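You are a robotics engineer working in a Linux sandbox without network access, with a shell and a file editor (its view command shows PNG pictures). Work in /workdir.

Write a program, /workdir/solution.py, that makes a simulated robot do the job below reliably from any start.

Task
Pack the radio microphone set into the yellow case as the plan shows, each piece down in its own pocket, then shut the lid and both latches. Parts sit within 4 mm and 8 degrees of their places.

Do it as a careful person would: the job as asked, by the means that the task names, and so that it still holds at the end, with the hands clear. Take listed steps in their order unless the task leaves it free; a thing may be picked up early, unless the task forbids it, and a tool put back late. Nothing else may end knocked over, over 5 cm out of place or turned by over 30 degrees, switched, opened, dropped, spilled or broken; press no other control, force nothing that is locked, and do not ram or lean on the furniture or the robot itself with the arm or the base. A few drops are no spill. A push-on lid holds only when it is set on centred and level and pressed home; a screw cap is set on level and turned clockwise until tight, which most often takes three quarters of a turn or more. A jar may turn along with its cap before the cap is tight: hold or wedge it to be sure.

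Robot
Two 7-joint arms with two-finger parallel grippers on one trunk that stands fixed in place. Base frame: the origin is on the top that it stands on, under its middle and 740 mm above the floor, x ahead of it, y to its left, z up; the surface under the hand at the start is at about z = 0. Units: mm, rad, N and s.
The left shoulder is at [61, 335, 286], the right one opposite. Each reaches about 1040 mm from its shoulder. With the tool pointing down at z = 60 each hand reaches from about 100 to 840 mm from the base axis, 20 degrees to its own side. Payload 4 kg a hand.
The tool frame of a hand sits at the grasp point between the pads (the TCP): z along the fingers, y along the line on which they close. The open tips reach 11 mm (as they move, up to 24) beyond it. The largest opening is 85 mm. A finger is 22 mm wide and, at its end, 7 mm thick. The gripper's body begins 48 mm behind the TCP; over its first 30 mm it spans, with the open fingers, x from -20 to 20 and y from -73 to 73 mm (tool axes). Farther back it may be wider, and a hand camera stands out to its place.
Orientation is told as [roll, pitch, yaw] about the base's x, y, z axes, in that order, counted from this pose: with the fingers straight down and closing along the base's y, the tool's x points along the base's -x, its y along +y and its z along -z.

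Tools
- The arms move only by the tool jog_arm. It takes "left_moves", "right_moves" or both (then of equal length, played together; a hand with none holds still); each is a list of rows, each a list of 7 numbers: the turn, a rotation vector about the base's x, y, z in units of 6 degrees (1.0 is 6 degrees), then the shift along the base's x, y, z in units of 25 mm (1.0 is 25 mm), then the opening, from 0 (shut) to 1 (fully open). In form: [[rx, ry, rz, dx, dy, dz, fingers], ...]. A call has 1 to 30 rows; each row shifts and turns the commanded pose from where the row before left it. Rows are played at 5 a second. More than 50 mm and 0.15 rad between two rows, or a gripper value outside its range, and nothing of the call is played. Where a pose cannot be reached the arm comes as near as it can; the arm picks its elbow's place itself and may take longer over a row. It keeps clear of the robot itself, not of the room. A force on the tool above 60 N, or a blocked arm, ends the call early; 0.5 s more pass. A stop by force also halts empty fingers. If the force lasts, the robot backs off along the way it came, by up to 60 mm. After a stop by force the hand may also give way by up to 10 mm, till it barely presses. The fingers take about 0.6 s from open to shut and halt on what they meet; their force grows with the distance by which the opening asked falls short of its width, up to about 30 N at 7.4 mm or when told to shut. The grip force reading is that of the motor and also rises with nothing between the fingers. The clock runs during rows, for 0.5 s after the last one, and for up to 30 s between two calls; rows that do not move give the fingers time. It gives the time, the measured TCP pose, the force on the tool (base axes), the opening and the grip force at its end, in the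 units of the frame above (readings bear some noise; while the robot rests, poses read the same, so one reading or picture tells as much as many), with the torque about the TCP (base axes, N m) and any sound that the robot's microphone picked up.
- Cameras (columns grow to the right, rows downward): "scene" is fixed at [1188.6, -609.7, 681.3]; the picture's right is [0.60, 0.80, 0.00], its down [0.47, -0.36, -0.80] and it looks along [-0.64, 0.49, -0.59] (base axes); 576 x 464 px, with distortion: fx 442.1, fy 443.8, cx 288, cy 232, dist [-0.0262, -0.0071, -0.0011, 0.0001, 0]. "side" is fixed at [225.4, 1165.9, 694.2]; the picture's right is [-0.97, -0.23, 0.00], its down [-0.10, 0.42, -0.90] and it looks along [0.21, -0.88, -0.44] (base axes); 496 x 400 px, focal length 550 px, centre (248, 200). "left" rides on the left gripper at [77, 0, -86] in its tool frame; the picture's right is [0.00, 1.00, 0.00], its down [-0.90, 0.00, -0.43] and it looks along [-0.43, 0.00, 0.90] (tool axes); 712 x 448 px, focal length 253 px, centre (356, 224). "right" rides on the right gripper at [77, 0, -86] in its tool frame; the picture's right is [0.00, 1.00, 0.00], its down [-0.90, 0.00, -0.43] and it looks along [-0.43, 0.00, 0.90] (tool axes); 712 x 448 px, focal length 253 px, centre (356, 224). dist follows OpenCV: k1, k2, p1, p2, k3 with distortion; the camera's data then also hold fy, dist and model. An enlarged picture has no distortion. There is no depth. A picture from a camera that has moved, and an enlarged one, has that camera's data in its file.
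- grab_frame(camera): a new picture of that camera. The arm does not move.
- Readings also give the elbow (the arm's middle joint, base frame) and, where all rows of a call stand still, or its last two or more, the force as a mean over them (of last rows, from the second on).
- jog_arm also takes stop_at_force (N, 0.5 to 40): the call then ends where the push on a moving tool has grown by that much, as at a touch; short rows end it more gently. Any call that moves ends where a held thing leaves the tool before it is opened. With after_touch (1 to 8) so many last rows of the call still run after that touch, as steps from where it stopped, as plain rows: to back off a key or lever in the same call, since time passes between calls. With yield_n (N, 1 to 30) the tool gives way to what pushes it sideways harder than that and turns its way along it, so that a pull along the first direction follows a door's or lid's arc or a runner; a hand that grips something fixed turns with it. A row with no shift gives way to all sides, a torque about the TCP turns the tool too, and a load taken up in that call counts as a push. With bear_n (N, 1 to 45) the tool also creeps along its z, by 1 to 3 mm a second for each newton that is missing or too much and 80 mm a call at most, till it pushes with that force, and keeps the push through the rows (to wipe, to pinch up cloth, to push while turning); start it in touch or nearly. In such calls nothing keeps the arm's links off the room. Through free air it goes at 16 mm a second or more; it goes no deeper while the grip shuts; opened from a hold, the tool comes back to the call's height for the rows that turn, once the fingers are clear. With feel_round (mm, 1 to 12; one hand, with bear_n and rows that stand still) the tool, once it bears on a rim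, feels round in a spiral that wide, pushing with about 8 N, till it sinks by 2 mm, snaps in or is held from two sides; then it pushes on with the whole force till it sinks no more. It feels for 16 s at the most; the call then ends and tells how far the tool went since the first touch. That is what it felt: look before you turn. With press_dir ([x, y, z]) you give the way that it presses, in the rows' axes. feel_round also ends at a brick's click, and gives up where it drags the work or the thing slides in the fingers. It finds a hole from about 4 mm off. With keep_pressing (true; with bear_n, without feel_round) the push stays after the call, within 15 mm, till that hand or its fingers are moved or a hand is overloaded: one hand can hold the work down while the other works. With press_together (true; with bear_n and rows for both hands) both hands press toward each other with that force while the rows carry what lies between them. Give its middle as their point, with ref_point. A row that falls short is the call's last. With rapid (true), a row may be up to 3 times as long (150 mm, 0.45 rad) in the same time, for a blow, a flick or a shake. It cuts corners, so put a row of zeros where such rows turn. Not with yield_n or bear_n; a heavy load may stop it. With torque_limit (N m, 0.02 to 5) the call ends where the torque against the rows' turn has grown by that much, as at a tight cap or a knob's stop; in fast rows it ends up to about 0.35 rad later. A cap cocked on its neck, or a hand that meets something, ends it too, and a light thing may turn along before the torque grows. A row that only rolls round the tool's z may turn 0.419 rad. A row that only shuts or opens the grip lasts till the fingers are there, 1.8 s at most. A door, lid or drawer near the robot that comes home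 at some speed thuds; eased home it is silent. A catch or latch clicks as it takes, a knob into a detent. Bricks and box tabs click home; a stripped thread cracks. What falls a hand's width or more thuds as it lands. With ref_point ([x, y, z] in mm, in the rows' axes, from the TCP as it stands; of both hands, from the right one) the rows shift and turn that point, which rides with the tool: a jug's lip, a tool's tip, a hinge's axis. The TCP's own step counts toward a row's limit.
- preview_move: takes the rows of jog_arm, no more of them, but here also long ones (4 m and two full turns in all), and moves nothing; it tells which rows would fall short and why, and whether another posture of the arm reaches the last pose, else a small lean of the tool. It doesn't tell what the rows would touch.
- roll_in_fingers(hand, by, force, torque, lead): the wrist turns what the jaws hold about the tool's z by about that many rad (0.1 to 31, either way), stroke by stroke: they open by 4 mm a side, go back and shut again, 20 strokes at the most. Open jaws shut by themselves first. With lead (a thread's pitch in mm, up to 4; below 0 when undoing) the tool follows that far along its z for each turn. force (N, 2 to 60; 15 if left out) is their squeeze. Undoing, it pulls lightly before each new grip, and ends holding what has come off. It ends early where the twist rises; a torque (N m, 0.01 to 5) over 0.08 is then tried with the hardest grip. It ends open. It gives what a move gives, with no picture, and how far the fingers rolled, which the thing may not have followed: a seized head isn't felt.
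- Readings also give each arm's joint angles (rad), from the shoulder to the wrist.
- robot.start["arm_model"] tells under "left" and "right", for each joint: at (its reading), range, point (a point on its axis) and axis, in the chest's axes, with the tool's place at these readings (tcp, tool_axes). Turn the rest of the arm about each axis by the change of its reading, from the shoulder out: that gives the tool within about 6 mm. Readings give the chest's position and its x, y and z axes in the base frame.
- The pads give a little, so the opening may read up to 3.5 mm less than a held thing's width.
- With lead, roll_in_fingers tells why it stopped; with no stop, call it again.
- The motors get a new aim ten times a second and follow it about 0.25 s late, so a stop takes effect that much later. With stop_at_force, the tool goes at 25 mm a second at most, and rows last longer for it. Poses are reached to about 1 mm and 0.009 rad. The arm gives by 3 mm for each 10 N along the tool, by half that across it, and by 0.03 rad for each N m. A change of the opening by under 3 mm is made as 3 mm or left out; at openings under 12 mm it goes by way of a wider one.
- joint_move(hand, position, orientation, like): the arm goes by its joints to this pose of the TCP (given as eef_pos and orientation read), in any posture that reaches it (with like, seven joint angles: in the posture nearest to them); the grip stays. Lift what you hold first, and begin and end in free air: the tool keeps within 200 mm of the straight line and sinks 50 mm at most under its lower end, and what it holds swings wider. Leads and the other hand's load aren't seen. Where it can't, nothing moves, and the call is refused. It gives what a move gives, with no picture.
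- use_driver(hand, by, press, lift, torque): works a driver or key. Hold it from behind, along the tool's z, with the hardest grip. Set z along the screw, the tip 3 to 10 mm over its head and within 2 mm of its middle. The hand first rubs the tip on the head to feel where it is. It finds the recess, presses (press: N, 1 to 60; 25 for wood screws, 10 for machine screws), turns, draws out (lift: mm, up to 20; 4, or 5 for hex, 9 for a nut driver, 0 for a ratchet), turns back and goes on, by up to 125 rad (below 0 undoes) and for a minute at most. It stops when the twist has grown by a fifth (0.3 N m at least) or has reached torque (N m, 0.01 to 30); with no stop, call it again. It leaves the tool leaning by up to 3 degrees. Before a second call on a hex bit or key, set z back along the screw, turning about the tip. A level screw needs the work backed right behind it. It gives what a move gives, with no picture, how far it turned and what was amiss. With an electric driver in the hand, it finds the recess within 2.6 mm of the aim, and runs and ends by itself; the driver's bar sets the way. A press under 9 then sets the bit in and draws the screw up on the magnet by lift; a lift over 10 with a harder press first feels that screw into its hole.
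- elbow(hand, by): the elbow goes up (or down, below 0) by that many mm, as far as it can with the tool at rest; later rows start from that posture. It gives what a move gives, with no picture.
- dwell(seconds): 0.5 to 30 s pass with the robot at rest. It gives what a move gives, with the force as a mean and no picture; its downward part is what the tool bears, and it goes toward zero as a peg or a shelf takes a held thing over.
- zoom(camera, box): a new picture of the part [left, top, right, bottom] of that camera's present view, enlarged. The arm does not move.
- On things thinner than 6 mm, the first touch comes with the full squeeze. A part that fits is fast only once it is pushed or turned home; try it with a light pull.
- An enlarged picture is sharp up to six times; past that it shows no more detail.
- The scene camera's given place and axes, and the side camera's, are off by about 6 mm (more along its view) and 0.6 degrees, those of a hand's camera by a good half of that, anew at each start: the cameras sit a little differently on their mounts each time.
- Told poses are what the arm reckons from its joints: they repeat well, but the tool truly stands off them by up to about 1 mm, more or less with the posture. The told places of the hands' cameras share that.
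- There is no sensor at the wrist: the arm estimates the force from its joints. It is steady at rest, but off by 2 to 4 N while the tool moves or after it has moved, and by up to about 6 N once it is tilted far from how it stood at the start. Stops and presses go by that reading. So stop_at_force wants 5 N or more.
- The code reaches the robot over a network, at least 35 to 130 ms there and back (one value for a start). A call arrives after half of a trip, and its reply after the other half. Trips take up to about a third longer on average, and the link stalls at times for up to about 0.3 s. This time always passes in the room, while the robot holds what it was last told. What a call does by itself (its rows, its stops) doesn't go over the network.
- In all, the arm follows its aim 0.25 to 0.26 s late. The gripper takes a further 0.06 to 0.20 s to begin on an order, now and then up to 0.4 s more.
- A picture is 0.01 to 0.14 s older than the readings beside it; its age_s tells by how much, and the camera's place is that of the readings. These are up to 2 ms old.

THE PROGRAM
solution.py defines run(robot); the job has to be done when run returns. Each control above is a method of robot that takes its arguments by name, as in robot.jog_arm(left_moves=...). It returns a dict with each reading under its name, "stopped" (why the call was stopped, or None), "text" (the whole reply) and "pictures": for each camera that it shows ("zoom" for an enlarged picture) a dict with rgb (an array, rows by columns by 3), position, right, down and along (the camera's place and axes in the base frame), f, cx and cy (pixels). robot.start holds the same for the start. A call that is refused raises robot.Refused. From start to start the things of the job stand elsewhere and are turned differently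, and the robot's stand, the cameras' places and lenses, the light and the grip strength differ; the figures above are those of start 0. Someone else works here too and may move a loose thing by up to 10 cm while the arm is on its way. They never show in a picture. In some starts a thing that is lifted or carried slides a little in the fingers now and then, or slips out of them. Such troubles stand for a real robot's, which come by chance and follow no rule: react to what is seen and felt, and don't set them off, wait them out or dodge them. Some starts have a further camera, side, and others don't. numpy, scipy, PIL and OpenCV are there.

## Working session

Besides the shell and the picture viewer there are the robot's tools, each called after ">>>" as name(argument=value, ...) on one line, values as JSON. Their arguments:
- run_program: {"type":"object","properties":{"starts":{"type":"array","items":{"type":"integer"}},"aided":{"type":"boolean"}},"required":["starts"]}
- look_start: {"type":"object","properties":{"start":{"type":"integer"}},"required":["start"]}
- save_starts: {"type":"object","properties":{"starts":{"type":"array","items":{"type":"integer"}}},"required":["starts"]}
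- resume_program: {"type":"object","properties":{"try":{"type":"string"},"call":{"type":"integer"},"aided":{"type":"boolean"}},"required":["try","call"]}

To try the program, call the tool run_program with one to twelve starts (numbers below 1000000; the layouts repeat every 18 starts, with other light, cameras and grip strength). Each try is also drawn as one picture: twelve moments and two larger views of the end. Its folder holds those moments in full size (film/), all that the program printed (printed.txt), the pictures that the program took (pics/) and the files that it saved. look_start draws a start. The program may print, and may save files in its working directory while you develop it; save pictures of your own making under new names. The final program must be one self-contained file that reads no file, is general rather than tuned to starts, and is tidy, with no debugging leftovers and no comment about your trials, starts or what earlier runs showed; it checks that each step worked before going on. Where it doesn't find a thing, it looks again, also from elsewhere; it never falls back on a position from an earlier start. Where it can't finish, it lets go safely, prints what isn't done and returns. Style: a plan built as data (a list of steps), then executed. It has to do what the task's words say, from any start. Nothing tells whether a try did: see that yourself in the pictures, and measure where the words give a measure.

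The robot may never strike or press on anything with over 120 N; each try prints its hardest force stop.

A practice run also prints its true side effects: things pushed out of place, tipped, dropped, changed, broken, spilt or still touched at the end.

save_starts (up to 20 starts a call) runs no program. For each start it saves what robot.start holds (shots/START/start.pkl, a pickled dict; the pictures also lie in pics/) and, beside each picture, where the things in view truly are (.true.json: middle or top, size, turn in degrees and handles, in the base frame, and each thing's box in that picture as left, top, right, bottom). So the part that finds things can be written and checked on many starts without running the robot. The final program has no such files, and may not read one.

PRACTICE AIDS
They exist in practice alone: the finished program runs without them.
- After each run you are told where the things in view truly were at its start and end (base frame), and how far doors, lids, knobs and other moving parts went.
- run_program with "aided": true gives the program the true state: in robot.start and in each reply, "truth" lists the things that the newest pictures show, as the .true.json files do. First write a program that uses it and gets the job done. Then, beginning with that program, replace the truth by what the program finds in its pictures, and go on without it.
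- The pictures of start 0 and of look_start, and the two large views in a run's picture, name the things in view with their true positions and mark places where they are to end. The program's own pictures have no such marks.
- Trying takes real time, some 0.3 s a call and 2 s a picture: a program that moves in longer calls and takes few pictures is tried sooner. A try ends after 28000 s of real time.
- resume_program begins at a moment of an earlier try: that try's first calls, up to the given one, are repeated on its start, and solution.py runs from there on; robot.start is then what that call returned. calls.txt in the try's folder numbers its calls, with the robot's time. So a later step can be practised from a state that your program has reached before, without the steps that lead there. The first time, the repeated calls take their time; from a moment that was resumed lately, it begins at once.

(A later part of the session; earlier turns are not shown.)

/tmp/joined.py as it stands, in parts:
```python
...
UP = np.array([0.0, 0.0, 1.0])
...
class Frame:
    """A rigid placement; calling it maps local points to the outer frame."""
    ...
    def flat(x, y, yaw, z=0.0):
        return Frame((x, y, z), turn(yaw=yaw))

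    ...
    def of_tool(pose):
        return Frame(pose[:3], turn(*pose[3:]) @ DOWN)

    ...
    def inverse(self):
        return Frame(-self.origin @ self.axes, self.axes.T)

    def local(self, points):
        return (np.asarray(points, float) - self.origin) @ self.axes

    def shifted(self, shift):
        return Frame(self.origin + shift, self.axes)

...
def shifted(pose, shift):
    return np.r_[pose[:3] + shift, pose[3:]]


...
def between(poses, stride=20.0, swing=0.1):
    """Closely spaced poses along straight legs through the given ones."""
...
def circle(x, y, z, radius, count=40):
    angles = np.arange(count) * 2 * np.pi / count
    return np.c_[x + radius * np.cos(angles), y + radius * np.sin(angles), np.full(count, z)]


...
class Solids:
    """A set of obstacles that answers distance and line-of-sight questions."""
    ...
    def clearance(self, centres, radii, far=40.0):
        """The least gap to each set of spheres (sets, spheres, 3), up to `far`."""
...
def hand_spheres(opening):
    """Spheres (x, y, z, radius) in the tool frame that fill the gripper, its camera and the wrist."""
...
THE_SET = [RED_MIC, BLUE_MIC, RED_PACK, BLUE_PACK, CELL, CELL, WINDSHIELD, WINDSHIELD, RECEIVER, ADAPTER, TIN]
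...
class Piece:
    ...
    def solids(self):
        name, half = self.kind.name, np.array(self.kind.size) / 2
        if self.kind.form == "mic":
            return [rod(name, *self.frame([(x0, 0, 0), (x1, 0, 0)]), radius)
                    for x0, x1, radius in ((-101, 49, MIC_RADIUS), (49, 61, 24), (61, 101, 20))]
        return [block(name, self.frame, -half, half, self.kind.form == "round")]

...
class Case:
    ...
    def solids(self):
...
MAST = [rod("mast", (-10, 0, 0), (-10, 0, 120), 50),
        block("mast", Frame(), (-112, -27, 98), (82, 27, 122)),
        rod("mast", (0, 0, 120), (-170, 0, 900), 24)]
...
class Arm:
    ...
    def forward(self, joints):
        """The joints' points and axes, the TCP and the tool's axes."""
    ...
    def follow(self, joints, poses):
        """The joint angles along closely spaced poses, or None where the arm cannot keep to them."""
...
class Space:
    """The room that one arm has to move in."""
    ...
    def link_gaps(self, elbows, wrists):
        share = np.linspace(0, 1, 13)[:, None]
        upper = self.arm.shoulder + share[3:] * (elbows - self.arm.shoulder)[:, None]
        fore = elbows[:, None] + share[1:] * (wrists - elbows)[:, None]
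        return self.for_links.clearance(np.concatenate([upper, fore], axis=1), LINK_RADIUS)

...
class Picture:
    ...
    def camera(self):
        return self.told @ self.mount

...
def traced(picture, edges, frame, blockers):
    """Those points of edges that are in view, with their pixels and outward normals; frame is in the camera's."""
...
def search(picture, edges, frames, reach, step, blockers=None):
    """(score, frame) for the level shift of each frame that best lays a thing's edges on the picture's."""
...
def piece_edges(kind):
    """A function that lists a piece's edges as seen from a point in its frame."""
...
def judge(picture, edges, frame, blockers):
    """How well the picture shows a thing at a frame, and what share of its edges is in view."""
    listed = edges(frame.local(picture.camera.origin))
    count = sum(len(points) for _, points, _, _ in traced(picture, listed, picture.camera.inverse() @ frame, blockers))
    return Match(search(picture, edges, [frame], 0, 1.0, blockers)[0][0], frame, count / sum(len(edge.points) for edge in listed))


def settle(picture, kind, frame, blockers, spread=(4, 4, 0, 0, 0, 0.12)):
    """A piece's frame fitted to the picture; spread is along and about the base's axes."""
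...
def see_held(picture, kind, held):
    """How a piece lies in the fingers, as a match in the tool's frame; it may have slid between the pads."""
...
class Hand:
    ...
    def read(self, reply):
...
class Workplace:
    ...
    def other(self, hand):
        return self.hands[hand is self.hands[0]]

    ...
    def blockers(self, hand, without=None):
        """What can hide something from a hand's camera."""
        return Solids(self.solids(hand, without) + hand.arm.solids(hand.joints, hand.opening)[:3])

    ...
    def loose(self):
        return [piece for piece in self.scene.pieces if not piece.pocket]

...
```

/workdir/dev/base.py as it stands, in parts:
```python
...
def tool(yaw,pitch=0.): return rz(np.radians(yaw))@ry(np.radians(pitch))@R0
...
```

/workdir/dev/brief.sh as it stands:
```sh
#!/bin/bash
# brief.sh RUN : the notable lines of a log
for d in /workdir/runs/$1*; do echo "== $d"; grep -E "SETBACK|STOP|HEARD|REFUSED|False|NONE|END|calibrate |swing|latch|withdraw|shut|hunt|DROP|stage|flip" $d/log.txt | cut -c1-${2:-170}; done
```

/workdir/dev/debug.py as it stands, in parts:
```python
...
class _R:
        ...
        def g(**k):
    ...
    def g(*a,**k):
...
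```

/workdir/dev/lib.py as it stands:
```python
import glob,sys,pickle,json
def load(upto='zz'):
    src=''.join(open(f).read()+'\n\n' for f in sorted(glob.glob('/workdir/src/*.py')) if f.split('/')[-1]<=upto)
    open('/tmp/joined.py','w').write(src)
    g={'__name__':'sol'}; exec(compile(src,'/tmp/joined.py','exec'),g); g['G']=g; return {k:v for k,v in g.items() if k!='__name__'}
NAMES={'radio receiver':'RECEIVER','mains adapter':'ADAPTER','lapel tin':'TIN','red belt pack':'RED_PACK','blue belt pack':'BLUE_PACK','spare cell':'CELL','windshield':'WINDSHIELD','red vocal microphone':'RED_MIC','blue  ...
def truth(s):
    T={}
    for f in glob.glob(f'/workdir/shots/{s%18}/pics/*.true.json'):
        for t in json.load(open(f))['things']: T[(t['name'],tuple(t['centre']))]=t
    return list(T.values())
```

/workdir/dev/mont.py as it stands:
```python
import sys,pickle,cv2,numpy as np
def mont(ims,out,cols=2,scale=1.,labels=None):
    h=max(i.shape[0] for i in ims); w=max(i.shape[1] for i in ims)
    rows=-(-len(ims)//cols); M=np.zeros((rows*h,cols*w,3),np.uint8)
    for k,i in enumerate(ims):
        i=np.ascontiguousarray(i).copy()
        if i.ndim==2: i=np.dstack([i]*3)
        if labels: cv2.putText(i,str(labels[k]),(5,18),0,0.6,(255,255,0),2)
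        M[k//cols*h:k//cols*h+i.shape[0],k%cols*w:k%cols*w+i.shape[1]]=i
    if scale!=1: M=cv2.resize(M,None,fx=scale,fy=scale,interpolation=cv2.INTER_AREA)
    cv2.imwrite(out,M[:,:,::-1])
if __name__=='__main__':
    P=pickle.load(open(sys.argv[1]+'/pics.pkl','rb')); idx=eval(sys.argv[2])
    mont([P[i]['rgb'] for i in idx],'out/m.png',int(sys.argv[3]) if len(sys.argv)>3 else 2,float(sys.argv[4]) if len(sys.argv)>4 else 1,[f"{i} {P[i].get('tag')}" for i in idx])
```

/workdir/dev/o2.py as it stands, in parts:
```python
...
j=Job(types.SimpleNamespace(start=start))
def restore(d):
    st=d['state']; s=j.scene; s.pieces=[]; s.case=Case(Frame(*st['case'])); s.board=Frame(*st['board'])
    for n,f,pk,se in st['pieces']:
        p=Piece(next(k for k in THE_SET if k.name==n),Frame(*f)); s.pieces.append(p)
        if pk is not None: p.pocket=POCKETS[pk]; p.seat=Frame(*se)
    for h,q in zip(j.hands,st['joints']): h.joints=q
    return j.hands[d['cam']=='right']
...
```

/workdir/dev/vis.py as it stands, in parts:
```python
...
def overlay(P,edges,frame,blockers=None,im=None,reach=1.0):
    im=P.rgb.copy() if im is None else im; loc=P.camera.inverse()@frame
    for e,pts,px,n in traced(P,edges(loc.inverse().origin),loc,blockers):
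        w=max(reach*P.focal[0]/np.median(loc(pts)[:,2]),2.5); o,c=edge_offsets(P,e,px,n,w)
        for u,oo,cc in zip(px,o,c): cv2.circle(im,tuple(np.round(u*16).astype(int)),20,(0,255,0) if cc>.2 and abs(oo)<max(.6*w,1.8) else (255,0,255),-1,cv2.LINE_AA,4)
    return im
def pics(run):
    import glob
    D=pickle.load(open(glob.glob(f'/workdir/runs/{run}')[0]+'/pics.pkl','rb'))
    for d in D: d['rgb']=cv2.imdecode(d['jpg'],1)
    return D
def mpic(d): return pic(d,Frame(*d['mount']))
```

```bash
cd /workdir; for s in 18 19; do bash dev/brief.sh 018_start$s 170; done; echo; echo WINDSHIELD GRIPS; for s in 18 19 21 25 26 31; do echo -n "$s: "; grep -E " jog_arm .* 1 pos.*\['fingers'\]" runs/018_start$s/moves.txt | awk '{for(i=1;i<=NF;i++) if($i=="open") o=$(i+1); if(o>29.5&&o<41) printf "%s:%s ",$1,o}'; echo; done; echo SLIDES; grep -h see_held runs/018_start*/log.txt | awk '{s=$0; sub(/.*moved \[/,"",s); gsub(/[][]/," ",s); split(s,a," "); if (a[1]^2+a[3]^2>16 || a[5]^2>9) print}' | cut -c1-150
```

```text
== /workdir/runs/018_start18
[15 31s] hunt_case  
[40 99s] calibrate support 0.82 3549 
[152 304s]   STOP jog_arm stopped in row 1 (left hand): the held thing left the tool; the commanded pose is now the measured one
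[181 349s]   STOP jog_arm stopped in row 1 (right hand): the held thing left the tool; the commanded pose is now the measured one
[225 404s] choose NONE 
[311 530s] insert SETBACK the spare cell has slid too far in the fingers
[322 546s] set_down stage at [313. 257.  29.] 
[404 652s] choose NONE 
[404 652s] choose NONE cpu 14.4
[404 652s] restage stage False lapel tin cpu 14.5
[404 652s] choose NONE 
[404 652s] choose NONE cpu 15.8
[404 652s] restage stage False lapel tin cpu 15.8
[413 699s] swing_lid  
[416 707s] withdraw  
[428 734s]   STOP jog_arm stopped in row 5 (left hand): the held thing left the tool; the commanded pose is now the measured one
[428 734s] set_down SETBACK the left hand was stopped: stopped in row 5 (left hand): the held thing left the tool; the commanded pose is now the measured one
[429 734s] watch_load SETBACK the lapel tin has slipped out of the fingers
[439 758s] swing_lid  
[447 777s] choose NONE 
[447 777s] choose NONE 
[447 777s] restage stage False lapel tin 
[447 777s] choose NONE 
[447 777s] choose NONE 
[447 777s] restage stage False lapel tin 
[456 797s] swing_lid  
[458 803s] withdraw  
[480 852s] set_down stage at [313. 257.  26.] 
[480 852s] restage stage True lapel tin cpu 4.6
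[489 869s] swing_lid  
[570 967s] insert SETBACK the lapel tin does not go into the tin pocket
[582 996s] set_down stage at [313. 257.  26.] 
[597 1022s]   STOP jog_arm stopped in row 30 (left hand): the held thing left the tool; the commanded pose is now the measured one
[597 1022s]   HEARD thud
[597 1022s] insert SETBACK the left hand was stopped: stopped in row 30 (left hand): the held thing left the tool; the commanded pose is now the measured one
[598 1022s] watch_load SETBACK the lapel tin has slipped out of the fingers
[643 1107s] swing_lid  
[647 1116s] see_shut_case 1.00 case [ 399.8 -104.1] 126.32 err [-0.2 -0.1] -0.7 
[659 1140s] raise_latch  
[670 1158s] raise_latch  
[673 1165s] withdraw  
[692 1196s]   HEARD click
[694 1200s] press_latch  
[697 1208s]   STOP jog_arm stopped in row 3 (right hand): the held thing left the tool; the commanded pose is now the measured one
[701 1216s] withdraw  
[717 1241s]   HEARD click
[719 1244s] press_latch  
[722 1252s]   STOP jog_arm stopped in row 3 (right hand): the held thing left the tool; the commanded pose is now the measured one
[726 1260s] withdraw  
[726 1260s] END cpu 99 pics 109
== /workdir/runs/018_start19
[15 32s] hunt_case  
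[38 86s] calibrate support 0.82 3580 
[112 222s] review   #33 False [('phone', '[-1.   0.5 -0. ] 0.5')] 
[112 222s] take SETBACK something on the table has moved
[125 246s]   STOP jog_arm stopped in row 6 (left hand): the held thing left the tool; the commanded pose is now the measured one
[125 246s] take SETBACK the left hand was stopped: stopped in row 6 (left hand): the held thing left the tool; the commanded pose is now the measured one
[126 246s] watch_load SETBACK the blue microphone has slipped out of the fingers
[194 358s]   STOP jog_arm stopped in row 1 (right hand): the held thing left the tool; the commanded pose is now the measured one
[427 705s] swing_lid  
[430 713s] see_shut_case 1.00 case [ 458.9 -144.8] 132.30 err [-0.1 -0.8] 0.3 
[441 735s] raise_latch  
[452 754s] raise_latch  
[455 763s] withdraw  
[462 779s]   STOP jog_arm stopped in row 15 (right hand): the held thing left the tool; the commanded pose is now the measured one
[462 779s] press_latch SETBACK the left hand was stopped: stopped in row 15 (right hand): the held thing left the tool; the commanded pose is now the measured one
[466 786s] withdraw SETBACK the right hand fell short
[468 792s] withdraw  
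[489 826s]   HEARD click
[491 829s] press_latch  
[494 837s]   STOP jog_arm stopped in row 3 (right hand): the held thing left the tool; the commanded pose is now the measured one
[498 846s] withdraw  
[517 875s]   HEARD click
[519 878s] press_latch  
[522 885s]   STOP jog_arm stopped in row 2 (right hand): the held thing left the tool; the commanded pose is now the measured one
[526 894s] withdraw  
[526 894s] END cpu 41 pics 86

WINDSHIELD GRIPS
18: 111:37.1 141:37.1 152:36.8 181:37.1 207:36.0 375:30.1 401:30.1 655:36.0 666:35.7 
19: 100:37.2 153:37.2 168:37.2 194:36.3 220:36.1 382:29.9 409:29.9 437:35.6 448:35.6 
21: 99:37.6 128:37.6 139:37.2 170:36.7 318:30.4 344:30.4 408:36.1 450:35.6 461:36.1 
25: 121:37.2 148:37.2 160:35.6 186:36.8 212:36.0 309:36.0 349:30.0 360:36.0 420:36.0 537:30.0 570:30.0 
26: 129:37.6 158:37.6 173:35.0 199:36.9 238:36.1 401:30.4 435:30.0 474:30.4 501:35.7 512:35.7 
31: 100:37.7 130:37.7 141:30.3 152:37.4 178:36.6 220:36.3 300:35.9 383:30.0 409:30.0 585:35.9 610:35.9 634:35.9 
SLIDES
[265 465s] see_held   #52 spare cell 0.66 shown 0.63 moved [-3.   0.8  8.1] [0.1 1.2 0. ] err [ 2.1 -1.6 -5.6] 0.2 tilt 0 
[293 512s] see_held   #56 spare cell 0.75 shown 0.56 moved [-1.9 -0.6 17.2] [ 0.2  0.6 -0.1] err [ -7.6  10.5 -12.2] 0.3 tilt 0 
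[306 525s] see_held   #58 spare cell 0.69 shown 0.58 moved [ 5.4 -0.9 -5.9] [ 0.1  0.  -0.1] err [ -3.9   5.8 -10.5] -0.6 tilt 0 
[311 530s] see_held   #59 spare cell 0.75 shown 0.66 moved [-5.   0.   1.9] [ 0.1 14.1  0.1] err [-7.1 10.2 -9.5] -0.7 tilt 0 
[429 734s] see_held   #77 lapel tin 0.31 shown 0.74 moved [-1.4  0.1 17.8] [ -0.1 -32.3  -0. ] err [-23.1  -2.5 138.8] 24.5 tilt 0 
[598 1022s] see_held   #100 lapel tin 0.36 shown 0.18 moved [-27.4   0.4  16.4] [ -0.1 -25.1  -0. ] err [-48.3  16.4  63. ] -33.8 tilt 0 
[126 246s] see_held   #39 blue microphone 0.19 shown 0.43 moved [-8.6  0.2 -6.5] [-0.   6.4  0.1] err [-6.1  5.6 76.2] -3.3 tilt 2 cpu 3.0
[399 658s] see_held   #81 blue belt pack 0.81 shown 0.66 moved [-0.4 -1.2  4.8] [-0.1 -0.   0. ] err [ 1.2  0.4 -0.6] 0.4 tilt 0 
[216 392s] see_held   #51 mains adapter 0.21 shown 0.60 moved [ 4.8  0.9 -3.5] [-0.1 -0.7  0.1] err [23.7  9.7 87.3] -13.4 tilt 0 
[426 743s] see_held   #89 spare cell 0.59 shown 0.73 moved [-0.3  0.9  5.3] [-0.3  0.2  0.1] err [-2.7  1.6 -2.1] -0.4 tilt 1 
[154 287s] see_held   #35 windshield 0.85 shown 0.94 moved [11.3  0.1 20.8] [ -0.1 -10.    0. ] err [-6.4 -7.7 17.5] 7.8 tilt 0 
[157 291s] see_held   #36 windshield 0.37 shown 1.00 moved [-1.6  0.3 25. ] [-0.1  0.1  0. ] err [-2.4 -2.2 79.2] 10.5 tilt 0 
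[226 412s] see_held   #45 windshield 0.72 shown 0.70 moved [3.2 0.7 2.8] [ 0. -0.  0.] err [-0.6 -1.2  1.3] 127.5 tilt 2 
[331 561s] see_held   #61 spare cell 0.65 shown 0.62 moved [-1.5  1.   3.8] [-0.1  0.5 -0. ] err [-1.9  0.8 -3.4] -0.0 tilt 0 
[355 593s] see_held   #65 red belt pack 0.42 shown 0.65 moved [ 9.7  0.3 15.7] [0.2 1.2 0. ] err [-4.5  7.6 40.5] -0.3 tilt 0 
[440 698s] see_held   #84 mains adapter 0.32 shown 0.99 moved [-21.3  -0.   -6.1] [  0.1 -30.1  -0.1] err [ -0.5   9.8 165. ] 40.5 tilt 51 
[515 857s] see_held   #97 mains adapter 0.63 shown 0.71 moved [-11.9  -0.   15.5] [ 0.  -0.3  0. ] err [ -2.    1.1 -17.8] 0.6 tilt 180 
[566 960s] see_held   #105 mains adapter 0.76 shown 0.78 moved [ 0.9 -0.1  8.9] [-0.1 -3.4  0.1] err [-4.3 -0.3 -2.7] 179.9 tilt 179 
[615 1062s] see_held   #113 mains adapter 0.78 shown 0.68 moved [ 0.1 -0.6 -1.9] [-0.1 -4.9 -0.1] err [ 1.7 -0.4  1.4] -0.3 tilt 180 
[636 1101s] see_held   #117 mains adapter 0.34 shown 0.35 moved [-21.8  -0.1  -5.4] [ -0.  -24.6   0. ] err [ 14.9 -13.7  63.6] 0.4 tilt 180 
```

```bash
cd /workdir; cat dev/vis.py dev/show.py dev/show2.py dev/o2.py; d=runs/018_start18; awk -F'[][ ]' '($2>=255 && $2<=312) || ($2>=490 && $2<=625)' $d/log.txt | cut -c1-170
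```

```text
import sys; sys.path.insert(0,'/workdir/dev')
from lib import *
import time
globals().update(load())
from mont import mont
def pic(p,mount=None):
    return Picture(p,mount,Frame(p['tcp'],p['R']) if 'tcp' in p else None,p.get('opening'))
def overlay(P,edges,frame,blockers=None,im=None,reach=1.0):
    im=P.rgb.copy() if im is None else im; loc=P.camera.inverse()@frame
    for e,pts,px,n in traced(P,edges(loc.inverse().origin),loc,blockers):
        w=max(reach*P.focal[0]/np.median(loc(pts)[:,2]),2.5); o,c=edge_offsets(P,e,px,n,w)
        for u,oo,cc in zip(px,o,c): cv2.circle(im,tuple(np.round(u*16).astype(int)),20,(0,255,0) if cc>.2 and abs(oo)<max(.6*w,1.8) else (255,0,255),-1,cv2.LINE_AA,4)
    return im
def pics(run):
    import glob
    D=pickle.load(open(glob.glob(f'/workdir/runs/{run}')[0]+'/pics.pkl','rb'))
    for d in D: d['rgb']=cv2.imdecode(d['jpg'],1)
    return D
def mpic(d): return pic(d,Frame(*d['mount']))
from vis import *
D=pics(sys.argv[1]); idx=eval(sys.argv[2])
mont([D[i]['rgb'] for i in idx],'/workdir/out/m.png',int(sys.argv[3]) if len(sys.argv)>3 else 3,float(sys.argv[4]) if len(sys.argv)>4 else .7,[f"{i} {D[i]['cam'][0]} {D[i]['tag']}" for i in idx])
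from vis import *
D=pics(sys.argv[1]); idx=eval(sys.argv[2]); ims=[]
box=eval(sys.argv[3]) if len(sys.argv)>3 else (200,120,512,400)
for i in idx:
    im=D[i]['rgb'][box[1]:box[3],box[0]:box[2]]; k=500/im.shape[1]; ims.append(cv2.resize(im,None,fx=k,fy=k,interpolation=cv2.INTER_CUBIC))
mont(ims,'/workdir/out/m.png',3,1,[f"{i} {D[i]['tag']}" for i in idx])
from vis import *
import types
run=sys.argv[1]; D=pics(run); start=pickle.load(open(f'/workdir/runs/{run}/start.pkl','rb'))
j=Job(types.SimpleNamespace(start=start))
def restore(d):
    st=d['state']; s=j.scene; s.pieces=[]; s.case=Case(Frame(*st['case'])); s.board=Frame(*st['board'])
    for n,f,pk,se in st['pieces']:
        p=Piece(next(k for k in THE_SET if k.name==n),Frame(*f)); s.pieces.append(p)
        if pk is not None: p.pocket=POCKETS[pk]; p.seat=Frame(*se)
    for h,q in zip(j.hands,st['joints']): h.joints=q
    return j.hands[d['cam']=='right']
if __name__=='__main__':
  for i,d in enumerate(D):
    if d['tag']!='insert': continue
    h=restore(d); P=mpic(d); h.opening=d['opening']
    for p in j.loose():
        t=[t for t in d['truth'] if np.linalg.norm(np.array(t['centre'])-d['tcp'])<45 and t['name'].split()[-1]==p.kind.name.split()[-1]]
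        if t and np.linalg.norm(p.frame.origin-d['tcp'])<120: p.frame=Frame.flat(*t[0]['centre'][:2],np.radians(t[0]['yaw']),t[0]['centre'][2])
    out=[]
    for off in ((0,0),(2,-2),(6,0),(0,7),(12,12)):
        j.scene.case.frame=Frame.flat(391.3+off[0],-94+off[1],np.radians(134.25)); t0=time.time()
        r=j.see_case(h,P); f=j.scene.case.frame; out.append(f'{j.last_fit.support:.2f} '+(f'{(f.origin[:2]-(391.3,-94)).round(1)}' if r else '-'))
    print(i,len(j.packed()),int(d['tcp'][2]),j.last_fit.count,' | '.join(out),f'{time.time()-t0:.2f}s')
[255 448s] review   #51 True [(' cell', '[ 1.6  0.3 -0. ] -0.4')] 
[259 454s] feel   short 0.7 [-0.3 -0.7  0.1] F [ 0.3  2.4 -0.5] 
[260 455s] fingers   0 -> 19.9 
[265 465s] see_held   #52 spare cell 0.66 shown 0.63 moved [-3.   0.8  8.1] [0.1 1.2 0. ] err [ 2.1 -1.6 -5.6] 0.2 tilt 0 
[265 465s] see_case   #52 True 0.85/149 case [ 400.8 -104.6] 126.35 err [ 0.8 -1.6] -0.7 
[270 470s] see_held   #53 spare cell 0.71 shown 0.62 moved [ 1.   0.1 -2. ] [-0.1 -0.5  0.2] err [ 1.6 -0.7 -3.7] 0.0 tilt 1 
[270 470s] see_case   #53 True 0.79/128 case [ 400.7 -104.4] 126.36 err [ 0.7 -1.4] -0.6 
[274 475s] feel   short 0.6 [0.4 0.  0.5] F [ 0.9 -0.8 -1.1] 
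[278 478s] see_case   #54 True 0.85/157 case [ 401.1 -104.7] 126.35 err [ 1.1 -1.7] -0.7 
[278 478s] sits   #54 True spare cell 0.87 shown 0.81 [ 0.3  0.  -2. ] seat-err [ 1.2 -0.5  0. ] 0.3 tilt 0 
[278 478s] choose spare cell right [ 851. -306.  131.] [ -0. -35.  46.] w20 twist 0.0 tcost 0.0 legs 1 
[282 492s] review   #55 True [(' cell', '[ 0.3  0.7 -0. ] 0.0')] 
[286 498s] feel   short 0.6 [0.4 0.4 0.2] F [1.4 0.9 0. ] 
[287 500s] fingers   0 -> 19.9 
[293 512s] see_held   #56 spare cell 0.75 shown 0.56 moved [-1.9 -0.6 17.2] [ 0.2  0.6 -0.1] err [ -7.6  10.5 -12.2] 0.3 tilt 0 
[293 512s] see_case   #56 True 0.71/38 case [ 399.2 -102.8] 126.42 err [-0.8  0.2] -0.6 
[298 517s] see_held   #57 spare cell 0.68 shown 0.55 moved [-1.7  0.8  1.5] [-0.2 -0.5  0.1] err [ -9.3  12.  -12.3] -0.6 tilt 1 
[298 517s] see_case   #57 True 0.82/34 case [ 399.2 -102.1] 126.49 err [-0.8  0.9] -0.5 
[301 520s] feel   short 9.9 [ 0.3 -0.4  9.8] F [0.2 1.3 1.5] 
[306 525s] see_held   #58 spare cell 0.69 shown 0.58 moved [ 5.4 -0.9 -5.9] [ 0.1  0.  -0.1] err [ -3.9   5.8 -10.5] -0.6 tilt 0 
[306 525s] see_case   #58 True 0.89/70 case [ 399.4 -102.4] 126.44 err [-0.6  0.6] -0.6 
[311 530s] see_held   #59 spare cell 0.75 shown 0.66 moved [-5.   0.   1.9] [ 0.1 14.1  0.1] err [-7.1 10.2 -9.5] -0.7 tilt 0 
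[311 530s] see_case   #59 True 0.76/33 case [ 399.6 -102.1] 126.53 err [-0.4  0.9] -0.5 
[311 530s] insert SETBACK the spare cell has slid too far in the fingers
[312 530s] see_held   #60 spare cell 0.73 shown 0.66 moved [-0.1 -0.   0.3] [ 0.1 -0.4  0.1] err [-7.3 10.4 -9.7] -0.8 tilt 0 
[491 875s] visit left [260. 157. 220.] [  22. -106.] share 0.66 
[493 875s] match   #83 lapel tin 0.59 [314. 258.  26.] err [1.  0.1 0. ] -0.4 tilt 0 
[493 875s] match   #83 lapel tin 0.24 [297. 255.  21.] err [-16.2  -2.9  -5. ] -87.5 tilt 0 
[493 875s] read_label   [ 0.96 -0.21] 
[493 875s] choose lapel tin left [314. 255. 128.] [ -0.  12. -84.] w42 twist 0.0 tcost 0.0 legs 1 
[496 881s] review   #84 True [('l tin', '[-0.   0.6  0. ] -0.1')] 
[500 886s] feel   short 1.0 [ 0.7 -0.7  0.2] F [-1.1  0.3  1.3] 
[501 888s] fingers   0 -> 42.0 
[508 909s] see_held   #85 lapel tin 0.69 shown 0.81 moved [0.5 0.1 1.2] [-0.  -0.1  0. ] err [ 0.4  0.9 -1.1] -0.5 tilt 0 
[508 909s] see_case   #85 True 0.84/111 case [ 400.9 -104.9] 126.32 err [ 0.9 -1.9] -0.7 
[513 914s] see_held   #86 lapel tin 0.72 shown 0.80 moved [-0.1  0.1 -0.6] [-0.   0.1  0. ] err [ 0.6  0.8 -0.7] 0.2 tilt 0 
[513 914s] see_case   #86 True 0.85/71 case [ 400.9 -105.2] 126.30 err [ 0.9 -2.2] -0.7 
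[516 917s] feel   short 22.5 [ 0.2 -0.6 22.5] F [-0.5  1.1  1.1] 
[521 921s] see_held   #87 lapel tin 0.72 shown 0.81 moved [-0.2 -0.1  0.2] [-0.1 -0.2  0. ] err [-0.4  1.1 -0.1] 0.1 tilt 0 
[521 921s] see_case   #87 True 0.84/112 case [ 400.7 -105.4] 126.31 err [ 0.7 -2.4] -0.7 
[526 925s] see_held   #88 lapel tin 0.69 shown 0.81 moved [ 0.3 -0.2 -0.2] [ 0.  -0.1  0. ] err [ 0.3  0.7 -0.5] 0.2 tilt 0 
[526 925s] see_case   #88 True 0.85/71 case [ 400.5 -105.3] 126.30 err [ 0.5 -2.3] -0.7 
[529 928s] feel   short 22.4 [-0.1  0.3 22.4] F [-1.6  1.5  3.2] 
[534 932s] see_held   #89 lapel tin 0.71 shown 0.81 moved [0.  0.1 0.5] [0. 0. 0.] err [ 0.3  0.4 -0.8] -0.4 tilt 0 
[534 932s] see_case   #89 True 0.72/69 case [ 400.6 -104.9] 126.31 err [ 0.6 -1.9] -0.7 
[539 937s] see_held   #90 lapel tin 0.67 shown 0.79 moved [-0.2  0.  -0.1] [0.  0.3 0. ] err [ 0.5  1.1 -1.1] -0.5 tilt 0 
[539 937s] see_case   #90 True 0.84/70 case [ 400.7 -105.2] 126.30 err [ 0.7 -2.2] -0.7 
[542 940s] feel   short 21.7 [ 0.1  0.5 21.7] F [-0.1  0.   2.1] 
[547 944s] see_held   #91 lapel tin 0.74 shown 0.80 moved [-1.   0.   1.1] [-0.   0.2  0. ] err [ 0.3  0.6 -2.2] 0.1 tilt 1 
[547 944s] see_case   #91 True 0.70/70 case [ 400.4 -104.9] 126.31 err [ 0.4 -1.9] -0.7 
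[552 950s] see_held   #92 lapel tin 0.70 shown 0.80 moved [ 0.2 -0.3  0. ] [0.1 0.1 0. ] err [-0.2  0.7 -1.4] -0.4 tilt 1 
[552 950s] see_case   #92 True 0.83/72 case [ 400.7 -105. ] 126.29 err [ 0.7 -2. ] -0.7 
[555 953s] feel   short 20.4 [-0.6 -0.7 20.4] F [-1.   0.1  2.9] 
[560 958s] see_held   #93 lapel tin 0.73 shown 0.78 moved [-0.1  0.6 -0.1] [-0.1 -0.1  0. ] err [ 0.3  0.3 -1.5] 0.0 tilt 2 
[560 958s] see_case   #93 True 0.81/112 case [ 401.1 -105.3] 126.32 err [ 1.1 -2.3] -0.7 
[565 962s] see_held   #94 lapel tin 0.69 shown 0.78 moved [ 0.1 -0.  -0.3] [ 0.1 -0.2  0. ] err [ 0.4 -0.  -2. ] 0.1 tilt 2 
[565 962s] see_case   #94 True 0.85/71 case [ 400.8 -105.2] 126.28 err [ 0.8 -2.2] -0.7 
[568 965s] feel   short 19.7 [-0.2  0.  19.7] F [-0.7 -0.3  0.4] 
[570 967s] insert SETBACK the lapel tin does not go into the tin pocket
[571 967s] see_held   #95 lapel tin 0.70 shown 0.80 moved [ 0.6 -0.  -0.7] [ 0.  -0.5  0. ] err [-0.1  0.5 -0.8] -0.4 tilt 1 
[576 986s] see_held   #96 lapel tin 0.56 shown 0.79 moved [-1.2  0.2  1.1] [-0.1  0.4 -0. ] err [-0.2 -0.  -2.8] -0.8 tilt 1 
[579 992s] feel   short 1.4 [ 0.1 -0.7  1.2] F [-0.3 -0.3  1.5] 
[582 996s] set_down stage at [313. 257.  26.] 
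[584 1000s] visit left [286. 180. 216.] [   9. -122.] share 0.61 
[586 1000s] match   #98 lapel tin 0.60 [314. 257.  26.] err [0.8 0.  0. ] -0.4 tilt 0 
[586 1000s] match   #98 lapel tin 0.32 [330. 267.  21.] err [17.4  9.8 -5. ] -90.3 tilt 0 
[586 1000s] read_label   [ 0.96 -0.23] 
[586 1000s] choose lapel tin left [314. 254. 128.] [ -0.  12. -82.] w42 twist 0.0 tcost 0.0 legs 1 
[589 1006s] review   #99 True [('l tin', '[-0.2  0.4  0. ] -0.4')] 
[593 1011s] feel   short 0.9 [0.9 0.2 0.2] F [0.  0.2 1.8] 
[594 1013s] fingers   0 -> 42.0 
[597 1022s]   STOP jog_arm stopped in row 30 (left hand): the held thing left the tool; the commanded pose is now the measured one
[597 1022s]   HEARD thud
[597 1022s] insert SETBACK the left hand was stopped: stopped in row 30 (left hand): the held thing left the tool; the commanded pose is now the measured one
[598 1022s] see_held   #100 lapel tin 0.36 shown 0.18 moved [-27.4   0.4  16.4] [ -0.1 -25.1  -0. ] err [-48.3  16.4  63. ] -33.8 tilt 0 
[598 1022s] watch_load SETBACK the lapel tin has slipped out of the fingers
[601 1036s] visit left [307.  87. 220.] [   9. -418.] share 0.54 
[603 1036s] match   #102 lapel tin 0.59 [329. 141.  26.] err [0.6 0.3 0. ] -0.2 tilt 0 
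[603 1036s] match   #102 lapel tin 0.25 [318. 155.  21.] err [-9.6 14.  -5. ] -88.3 tilt 0 
[603 1036s] read_label   [ 0.96 -0.2 ] 
[603 1036s] choose lapel tin left [329. 141. 126.] [   0.    0. -288.] w42 twist 0.0 tcost 0.0 legs 1 cpu 1.8
[606 1046s] review   #103 True [('l tin', '[ 0.2 -0.7  0. ] -0.1')] 
[610 1051s] feel   short 0.4 [ 0.1 -0.3  0.3] F [ 0.3 -0.3  2.2] 
[611 1052s] fingers   0 -> 42.0 
[616 1062s] see_held   #104 lapel tin 0.67 shown 0.76 moved [-0.8 -0.1  2.1] [-0.2  1.4 -0. ] err [ 0.6  0.4 -1.9] -0.4 tilt 0 
[616 1062s] see_case   #104 True 0.96/74 case [ 400.2 -104.4] 126.35 err [ 0.2 -1.4] -0.7 
[621 1066s] see_held   #105 lapel tin 0.71 shown 0.76 moved [ 0.3  0.2 -0.3] [-0.2  0.1 -0. ] err [ 0.7  0.5 -1.1] -0.8 tilt 1 
[621 1066s] see_case   #105 True 0.94/49 case [ 400.1 -104.2] 126.35 err [ 0.1 -1.2] -0.6 
[625 1071s] feel   short 0.6 [ 0.3 -0.1  0.5] F [-0.3 -1.3  1. ] 
```

```bash
cd /workdir; cat > dev/h1.py <<'EOF'
from vis import *
def held_truth(d,kind):
    T=[t for t in d['truth'] if globals().get(NAMES.get(t['name'],'')) is kind]
    if not T: return None
    t=min(T,key=lambda t:np.linalg.norm(np.array(t['centre'])-d['tcp']))
    return Frame.flat(*t['centre'][:2],np.radians(t['yaw']),t['centre'][2])
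if __name__=='__main__':
    D=pics(sys.argv[1]); kind=globals()[sys.argv[3]]; ims=[]
    for i in eval(sys.argv[2]):
        d=D[i]; P=mpic(d); f=held_truth(d,kind); e=piece_edges(kind)
        r=see_held(P,kind,P.tool.inverse()@f); m=judge(P,e,f,None)
        k=4; big=lambda im:cv2.resize(im[170:330,276:436],None,fx=k,fy=k,interpolation=cv2.INTER_CUBIC)
        im=big(P.rgb); loc=P.camera.inverse()@f
        for ed,pts,px,n in traced(P,e(loc.inverse().origin),loc,None):
            for u in px: cv2.circle(im,tuple(np.round((u-(276,170)+.5)*k-.5).astype(int)),2,(255,0,255),-1)
        ims.append(im); print(i,'truth score',round(m.score,2),'fit',round(r.score,2),((P.tool@r.frame).origin-f.origin).round(1))
    mont(ims,'/workdir/out/m.png',2,1,[str(i) for i in eval(sys.argv[2])])
EOF
cd dev; python h1.py 018_start18 "[52,56,58,86]" CELL 2>&1 | tail -5; python h1.py 018_start18 "[52,56,57,59]" CELL
```

```text
52 truth score 0.59 fit 0.65 [ 1.8 -1.2 -4.6]
56 truth score 0.49 fit 0.75 [ -7.3  10.3 -12.2]
58 truth score 0.42 fit 0.69 [ -4.1   6.  -10.6]
86 truth score 0.82 fit 0.82 [ 0.3 -0.3 -1. ]
52 truth score 0.59 fit 0.65 [ 1.8 -1.2 -4.6]
56 truth score 0.49 fit 0.75 [ -7.3  10.3 -12.2]
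57 truth score 0.47 fit 0.69 [ -9.7  12.2 -12.5]
59 truth score 0.51 fit 0.74 [-7.5 10.6 -9.8]
```

View /workdir/out/m.png

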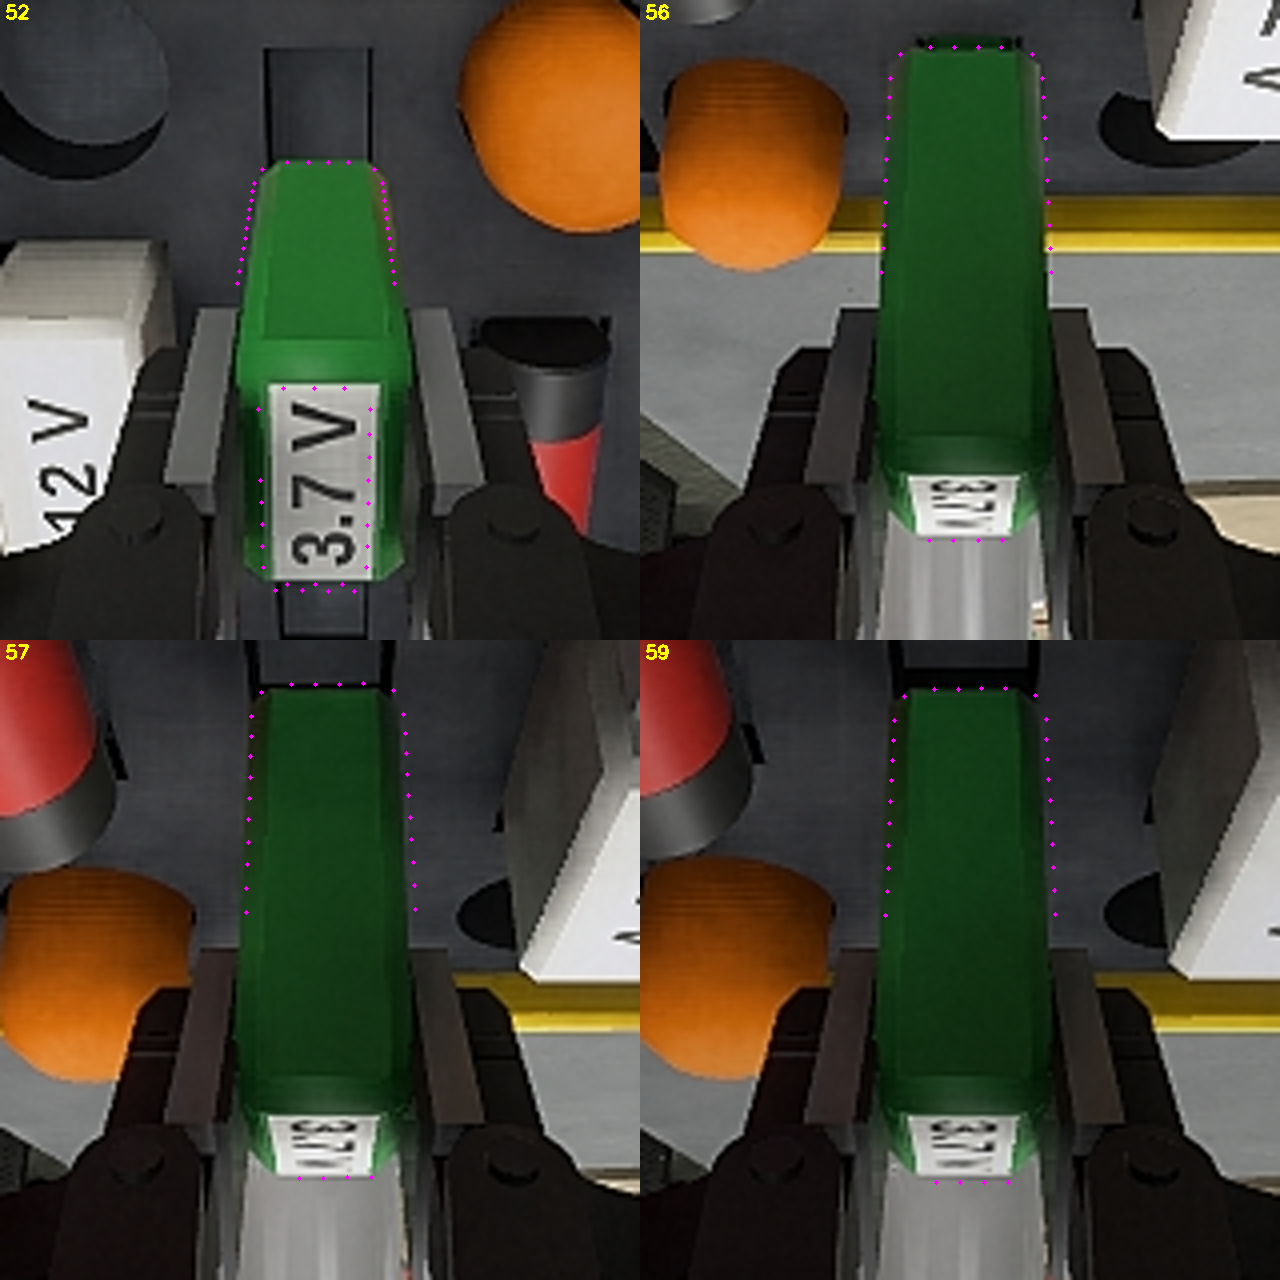

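```bash
cd /workdir/dev; cat > h2.py <<'EOF'
from h1 import *
import re,glob
# collect held pictures with truth; nominal grasp is recovered from the hover picture before it
out=[]
for run in sorted(glob.glob('/workdir/runs/'+sys.argv[1])):
    name=run.split('/')[-1]; D=pics(name); log=open(run+'/log.txt').read().splitlines(); mv=[l.split() for l in open(run+'/moves.txt')]
    prev=None
    for l in log:
        m=re.search(r'see_held +#(\d+) (.*?) ([\d.]+) shown.*moved \[(.*?)\] \[(.*?)\]',l)
        if re.search(r'choose',l): prev=None
        if not m: continue
        i=int(m[1]); kind=next(k for k in THE_SET if k.name==m[2]); d=D[i]; f=held_truth(d,kind)
        if f is None: continue
        T=[t for t in d['truth'] if np.allclose(t['centre'],f.origin)][0]
        tool=Frame(d['tcp'],d['R']); loc=tool.local(f.origin)
        e=re.search(r'err \[(.*?)\]',l); err=np.array(e[1].split(),float)
        est=tool.local(f.origin+err); nominal=est-np.array(m[4].split(),float) if prev is None else prev
        prev=nominal; slide=(loc-nominal)@tool.axes.T
        out.append(dict(run=name,i=i,kind=kind.name,nominal=nominal,d={k:v for k,v in d.items() if k not in('jpg','state')},true=(f.origin,f.axes),tilt=T.get('tilt')))
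        if np.linalg.norm(slide)>2.6 or (T.get('tilt') or 0)>2 and kind.form!='mic': print(name,i,kind.name,'real slide (base)',slide.round(1),'tilt',T.get('tilt'),'tool tilt',round(np.degrees(np.arccos(-tool.axes[2,2]))),'err',err)
pickle.dump(out,open('/workdir/out/held.pkl','wb')); print(len(out))
EOF
python h2.py "018_*"
```

```text
018_start18 61 spare cell real slide (base) [-0.2 -1.2 -0.2] tilt 14 tool tilt 49 err [ 2.4 14.3 -6.5]
018_start18 77 lapel tin real slide (base) [  27.3    5.2 -155.9] tilt 0 tool tilt 12 err [-23.1  -2.5 138.8]
018_start18 100 lapel tin real slide (base) [ 26.8  -7.1 -84.7] tilt 0 tool tilt 12 err [-48.3  16.4  63. ]
018_start19 39 blue microphone real slide (base) [ -1.3  -1.2 -69.7] tilt 2 tool tilt 15 err [-6.1  5.6 76.2]
018_start19 81 blue belt pack real slide (base) [-0.6  0.7 -4.2] tilt 0 tool tilt 0 err [ 1.2  0.4 -0.6]
018_start19 82 blue belt pack real slide (base) [ 0.1  0.5 -3.5] tilt 0 tool tilt 0 err [-0.1  0.9 -1.7]
018_start21 30 red microphone real slide (base) [-2.7  1.7 -0.6] tilt 15 tool tilt 12 err [ 0.7 -0.  -1.1]
018_start21 31 red microphone real slide (base) [-3.   2.5 -0.2] tilt 16 tool tilt 12 err [ 1.  -0.8 -2.6]
018_start25 51 mains adapter real slide (base) [-18.2  -7.7 -86.1] tilt 0 tool tilt 24 err [23.7  9.7 87.3]
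018_start25 89 spare cell real slide (base) [ 0.4 -0.4 -2.6] tilt 1 tool tilt 24 err [-2.7  1.6 -2.1]
018_start26 50 windshield real slide (base) [-0.   0.6 -3.5] tilt 3 tool tilt 0 err [2.9 1.6 3.2]
018_start26 51 windshield real slide (base) [ 0.7  0.2 -3.5] tilt 3 tool tilt 0 err [3.6 2.8 4.3]
018_start26 52 windshield real slide (base) [ 3.6  4.6 -3. ] tilt 1 tool tilt 0 err [2.9 1.3 3.6]
018_start26 53 windshield real slide (base) [ 3.5  3.8 -2.5] tilt 1 tool tilt 0 err [2.6 1.9 2.8]
018_start31 35 windshield real slide (base) [  0.3  -1.8 -38.3] tilt 0 tool tilt 0 err [-6.4 -7.7 17.5]
018_start31 36 windshield real slide (base) [  -6.7  -12.5 -122.8] tilt 0 tool tilt 10 err [-2.4 -2.2 79.2]
018_start31 45 windshield real slide (base) [-2.2 -0.5 -4.1] tilt 2 tool tilt 0 err [-0.6 -1.2  1.3]
018_start31 46 windshield real slide (base) [-1.3  0.2 -3.9] tilt 2 tool tilt 0 err [-2.1 -0.9  0.3]
018_start31 53 receiver real slide (base) [ 3.  -1.8 -0.5] tilt 0 tool tilt 0 err [-1.9 -0.7 -1. ]
018_start31 54 receiver real slide (base) [ 2.9 -1.9 -0.7] tilt 0 tool tilt 0 err [-2.2 -0.3 -0.9]
018_start31 65 red belt pack real slide (base) [ -2.2  -0.6 -56.2] tilt 0 tool tilt 0 err [-4.5  7.6 40.5]
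018_start31 83 mains adapter real slide (base) [ -16.2   -6.4 -150.8] tilt 51 tool tilt 24 err [ 17.6   6.5 150.7]
018_start31 84 mains adapter real slide (base) [ -16.2   -6.4 -150.8] tilt 51 tool tilt 24 err [ -0.5   9.8 165. ]
018_start31 85 mains adapter real slide (base) [ -16.2   -6.4 -150.8] tilt 51 tool tilt 24 err [ 17.6   6.5 150.6]
018_start31 89 mains adapter real slide (base) [-0.8  1.1  0.1] tilt 90 tool tilt 24 err [-0.4 -1.  -1. ]
018_start31 93 mains adapter real slide (base) [-0.4  0.2 -0.5] tilt 90 tool tilt 0 err [-1.2 -1.1 -0.7]
018_start31 97 mains adapter real slide (base) [ 0.2  0.7 -1.6] tilt 180 tool tilt 45 err [ -2.    1.1 -17.8]
018_start31 101 mains adapter real slide (base) [-1.1  0.6 -1.1] tilt 90 tool tilt 45 err [ 1.6 -0.2  0.7]
018_start31 105 mains adapter real slide (base) [-1.3  0.4 -4.2] tilt 179 tool tilt 45 err [-4.3 -0.3 -2.7]
018_start31 109 mains adapter real slide (base) [ 0.1  0.  -0.6] tilt 90 tool tilt 45 err [ 0.5  1.1 -0.5]
018_start31 113 mains adapter real slide (base) [-0.3 -0.2 -0.1] tilt 180 tool tilt 45 err [ 1.7 -0.4  1.4]
018_start31 117 mains adapter real slide (base) [ -1.5   0.  -75.3] tilt 180 tool tilt 45 err [ 14.9 -13.7  63.6]
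181
```

```bash
cd /workdir; awk '($1>=456 && $1<=468)' runs/018_start19/moves.txt | cut -c1-230; awk '($1>=207 && $1<=211)' runs/018_start31/moves.txt | cut -c1-150; cd dev; cat > o3.py <<'EOF'
import sys
run,idx=sys.argv[1],eval(sys.argv[2])
from o2 import *
ims=[]
for i in idx:
    d=D[i]; h=restore(d); P=mpic(d); h.opening=d['opening']; im=P.rgb.copy(); out=[]
    for p in j.loose():
        b=j.blockers(h,p); dist=np.linalg.norm(p.frame.origin-P.camera.origin); m=judge(P,piece_edges(p.kind),p.frame,b)
        if dist>330 or m.shown<.55: continue
        st=search(P,piece_edges(p.kind),[p.frame],9,3,b)[0][1]; f=settle(P,p.kind,st,b)
        out.append(f'{p.kind.name[-6:]} d{dist:.0f} {m.score:.2f}->{f.score:.2f} sh{f.shown:.2f} mv{np.linalg.norm(f.frame.origin-p.frame.origin):.1f}'); overlay(P,piece_edges(p.kind),p.frame,b,im)
    print(i,out); ims.append(im)
mont(ims,'/workdir/out/m.png',1,1.5,[str(i) for i in idx])
EOF
python o3.py 018_start19 "[33]"; cp ../out/m.png ../out/m1.png; python o3.py 018_start25 "[54]"; python -c "
import cv2,numpy as np; cv2.imwrite('/workdir/out/m.png',np.vstack([cv2.imread('/workdir/out/m1.png'),cv2.imread('/workdir/out/m.png')]))"
cat > o4.py <<'EOF'
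import sys
sys.argv[1]='018_start31'
from o2 import *
def report(h,d,what):
    pts=h.arm.forward(h.joints)[0]; pose=h.aim[None]; sp=hand_spheres(d['opening']); o=j.other(h)
    for nm,sol in (('mast',MAST),('own base',[h.arm.base]),*((f'other{k}',[s]) for k,s in enumerate(o.arm.solids(o.joints,85)[:3]))):
        S=Space(h.arm,sol); S.for_hand=Solids(sol)
        c=Frame.of_tool(h.aim)(sp[:,:3]); g=S.for_hand.clearance(c[:,None],sp[:,3:4],far=200)
        print(what,nm,'hand',g.min().round(),sp[np.argmin(g)].round(),'links',S.link_gaps(pts[3][None],pts[5][None]).round())
    print(h.joints.round(2),pts[5].round(),pts[3].round())
d=D[77]; h=restore(d); h.aim=d['state']['aims'][1]; report(h,d,'s31')
import o2
D2=pics('018_start25'); d=D2[85]; h=restore(d); h.aim=shifted(d['state']['aims'][0],-69.5*UP); h.joints=h.arm.follow(h.joints,between([d['state']['aims'][0],h.aim]))[-1]; d['opening']=64.4; print(h.aim.round(1)); report(h,d,'s25')
EOF
python o4.py x
```

```text
456 768.0 jog_arm right 21 pos [ 476.6 -222.8  173. ] err [0.2 0.7 0.6] open 42.5 F [-0.9, -2.0, -2.1] {} None ['press_latch']
458 770.4 jog_arm right 3 pos [ 476.  -223.7  144.2] err [-0.2  0.1  0.5] open 42.5 F [-0.4, 0.0, -1.0] {} None ['press_latch']
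460 773.1 jog_arm right 5 pos [ 475.9 -224.   132.2] err [-0.5 -0.4  8.6] open 42.5 F [0.0, -0.6, -0.4] {'stop_at_force': 8.0} stopped in row 5 (right hand): the force on the tool changed by as much as was asked; the commanded pos
461 775.4 jog_arm right 5 pos [ 476.9 -223.7  131.5] err [ 1.   0.3 -0.7] open 42.0 F [-7.6, -5.3, 27.7] {'bear_n': 35.0, 'keep_pressing': True} None ['press_latch']
462 778.9 jog_arm left 27 pos [476.5 237.2 265.9] err [-191.4  320.5  106.4] open 0.0 F [-0.8, 1.7, -0.6] {} stopped in row 15 (right hand): the held thing left the tool; the commanded pose is now the measured one ['press_latch']
463 782.5 jog_arm left 15 pos [259.5 599.5 386.6] err [-0.5 -0.5  0.8] open 0.0 F [0.2, 0.8, -0.6] {} None ['withdraw']
465 785.1 jog_arm right 5 pos [ 475.7 -223.7  159.8] err [ -0.2   0.3 -32.4] open 42.5 F [-0.6, -0.1, -1.0] {} None ['withdraw']
467 791.1 jog_arm right 21 pos [ 259.8 -600.8  386. ] err [ -0.4  -0.4 -32.6] open 42.5 F [-0.1, 0.5, -0.9] {} None ['withdraw']
207 383.0 jog_arm right 9 pos [ 80.9 128.3  48.1] err [-0.6 -0.3 -0.8] open 70.3 F [0.2, -1.6, 1.4] {'stop_at_force': 8.0} None ['feel']
209 385.7 jog_arm right 1 pos [ 81.2 128.4  47.7] err [-0.3 -0.2 -1.2] open 45.5 F [1.1, -1.3, 0.9] {} None ['fingers']
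210 386.9 jog_arm right 1 pos [ 81.2 128.5  48.6] err [-0.3 -0.1 -0.3] open 70.3 F [1.2, -1.4, 0.8] {} None ['fingers']
211 388.6 jog_arm right 6 pos [ 81.2 128.6 123.1] err [-0.3 -0.  -0.8] open 70.3 F [0.1, -0.7, 0.3] {} None ['take']
33 ['t pack d189 0.71->0.87 sh0.79 mv0.6', 'ophone d189 0.89->0.89 sh1.00 mv0.3', 'e cell d247 0.48->0.50 sh0.85 mv0.4']
54 ['el tin d193 0.43->0.43 sh1.00 mv1.1', 'dapter d202 0.78->0.80 sh1.00 mv0.8']
s31 mast hand 196.0 [-11.  63. -40.   8.] links [40.]
s31 own base hand 200.0 [ 8. 38. 13.  4.] links [-9.]
s31 other0 hand 15.0 [-40.   0. -94.  17.] links [40.]
s31 other1 hand 21.0 [-40.   0. -94.  17.] links [40.]
s31 other2 hand 200.0 [ 8. 38. 13.  4.] links [40.]
[ 1.12  0.92 -0.47  1.07  0.17  1.2  -1.69] [207. 265. 442.] [209. -32. 543.]
[ -4.7 -89.3  61.5  -0.   -0.4  -3.9]
s25 mast hand 4.0 [ -8. -36.  15.   4.] links [40.]
s25 own base hand 200.0 [ 8. 36. 15.  4.] links [-8.]
s25 other0 hand 66.0 [   0.    0. -310.   43.] links [40.]
s25 other1 hand 66.0 [   0.    0. -310.   43.] links [40.]
s25 other2 hand 200.0 [ 8. 36. 15.  4.] links [40.]
[ 1.07  0.96 -0.79  1.61  0.34  1.05 -1.14] [  86. -176.  344.] [231.  33. 530.]
```

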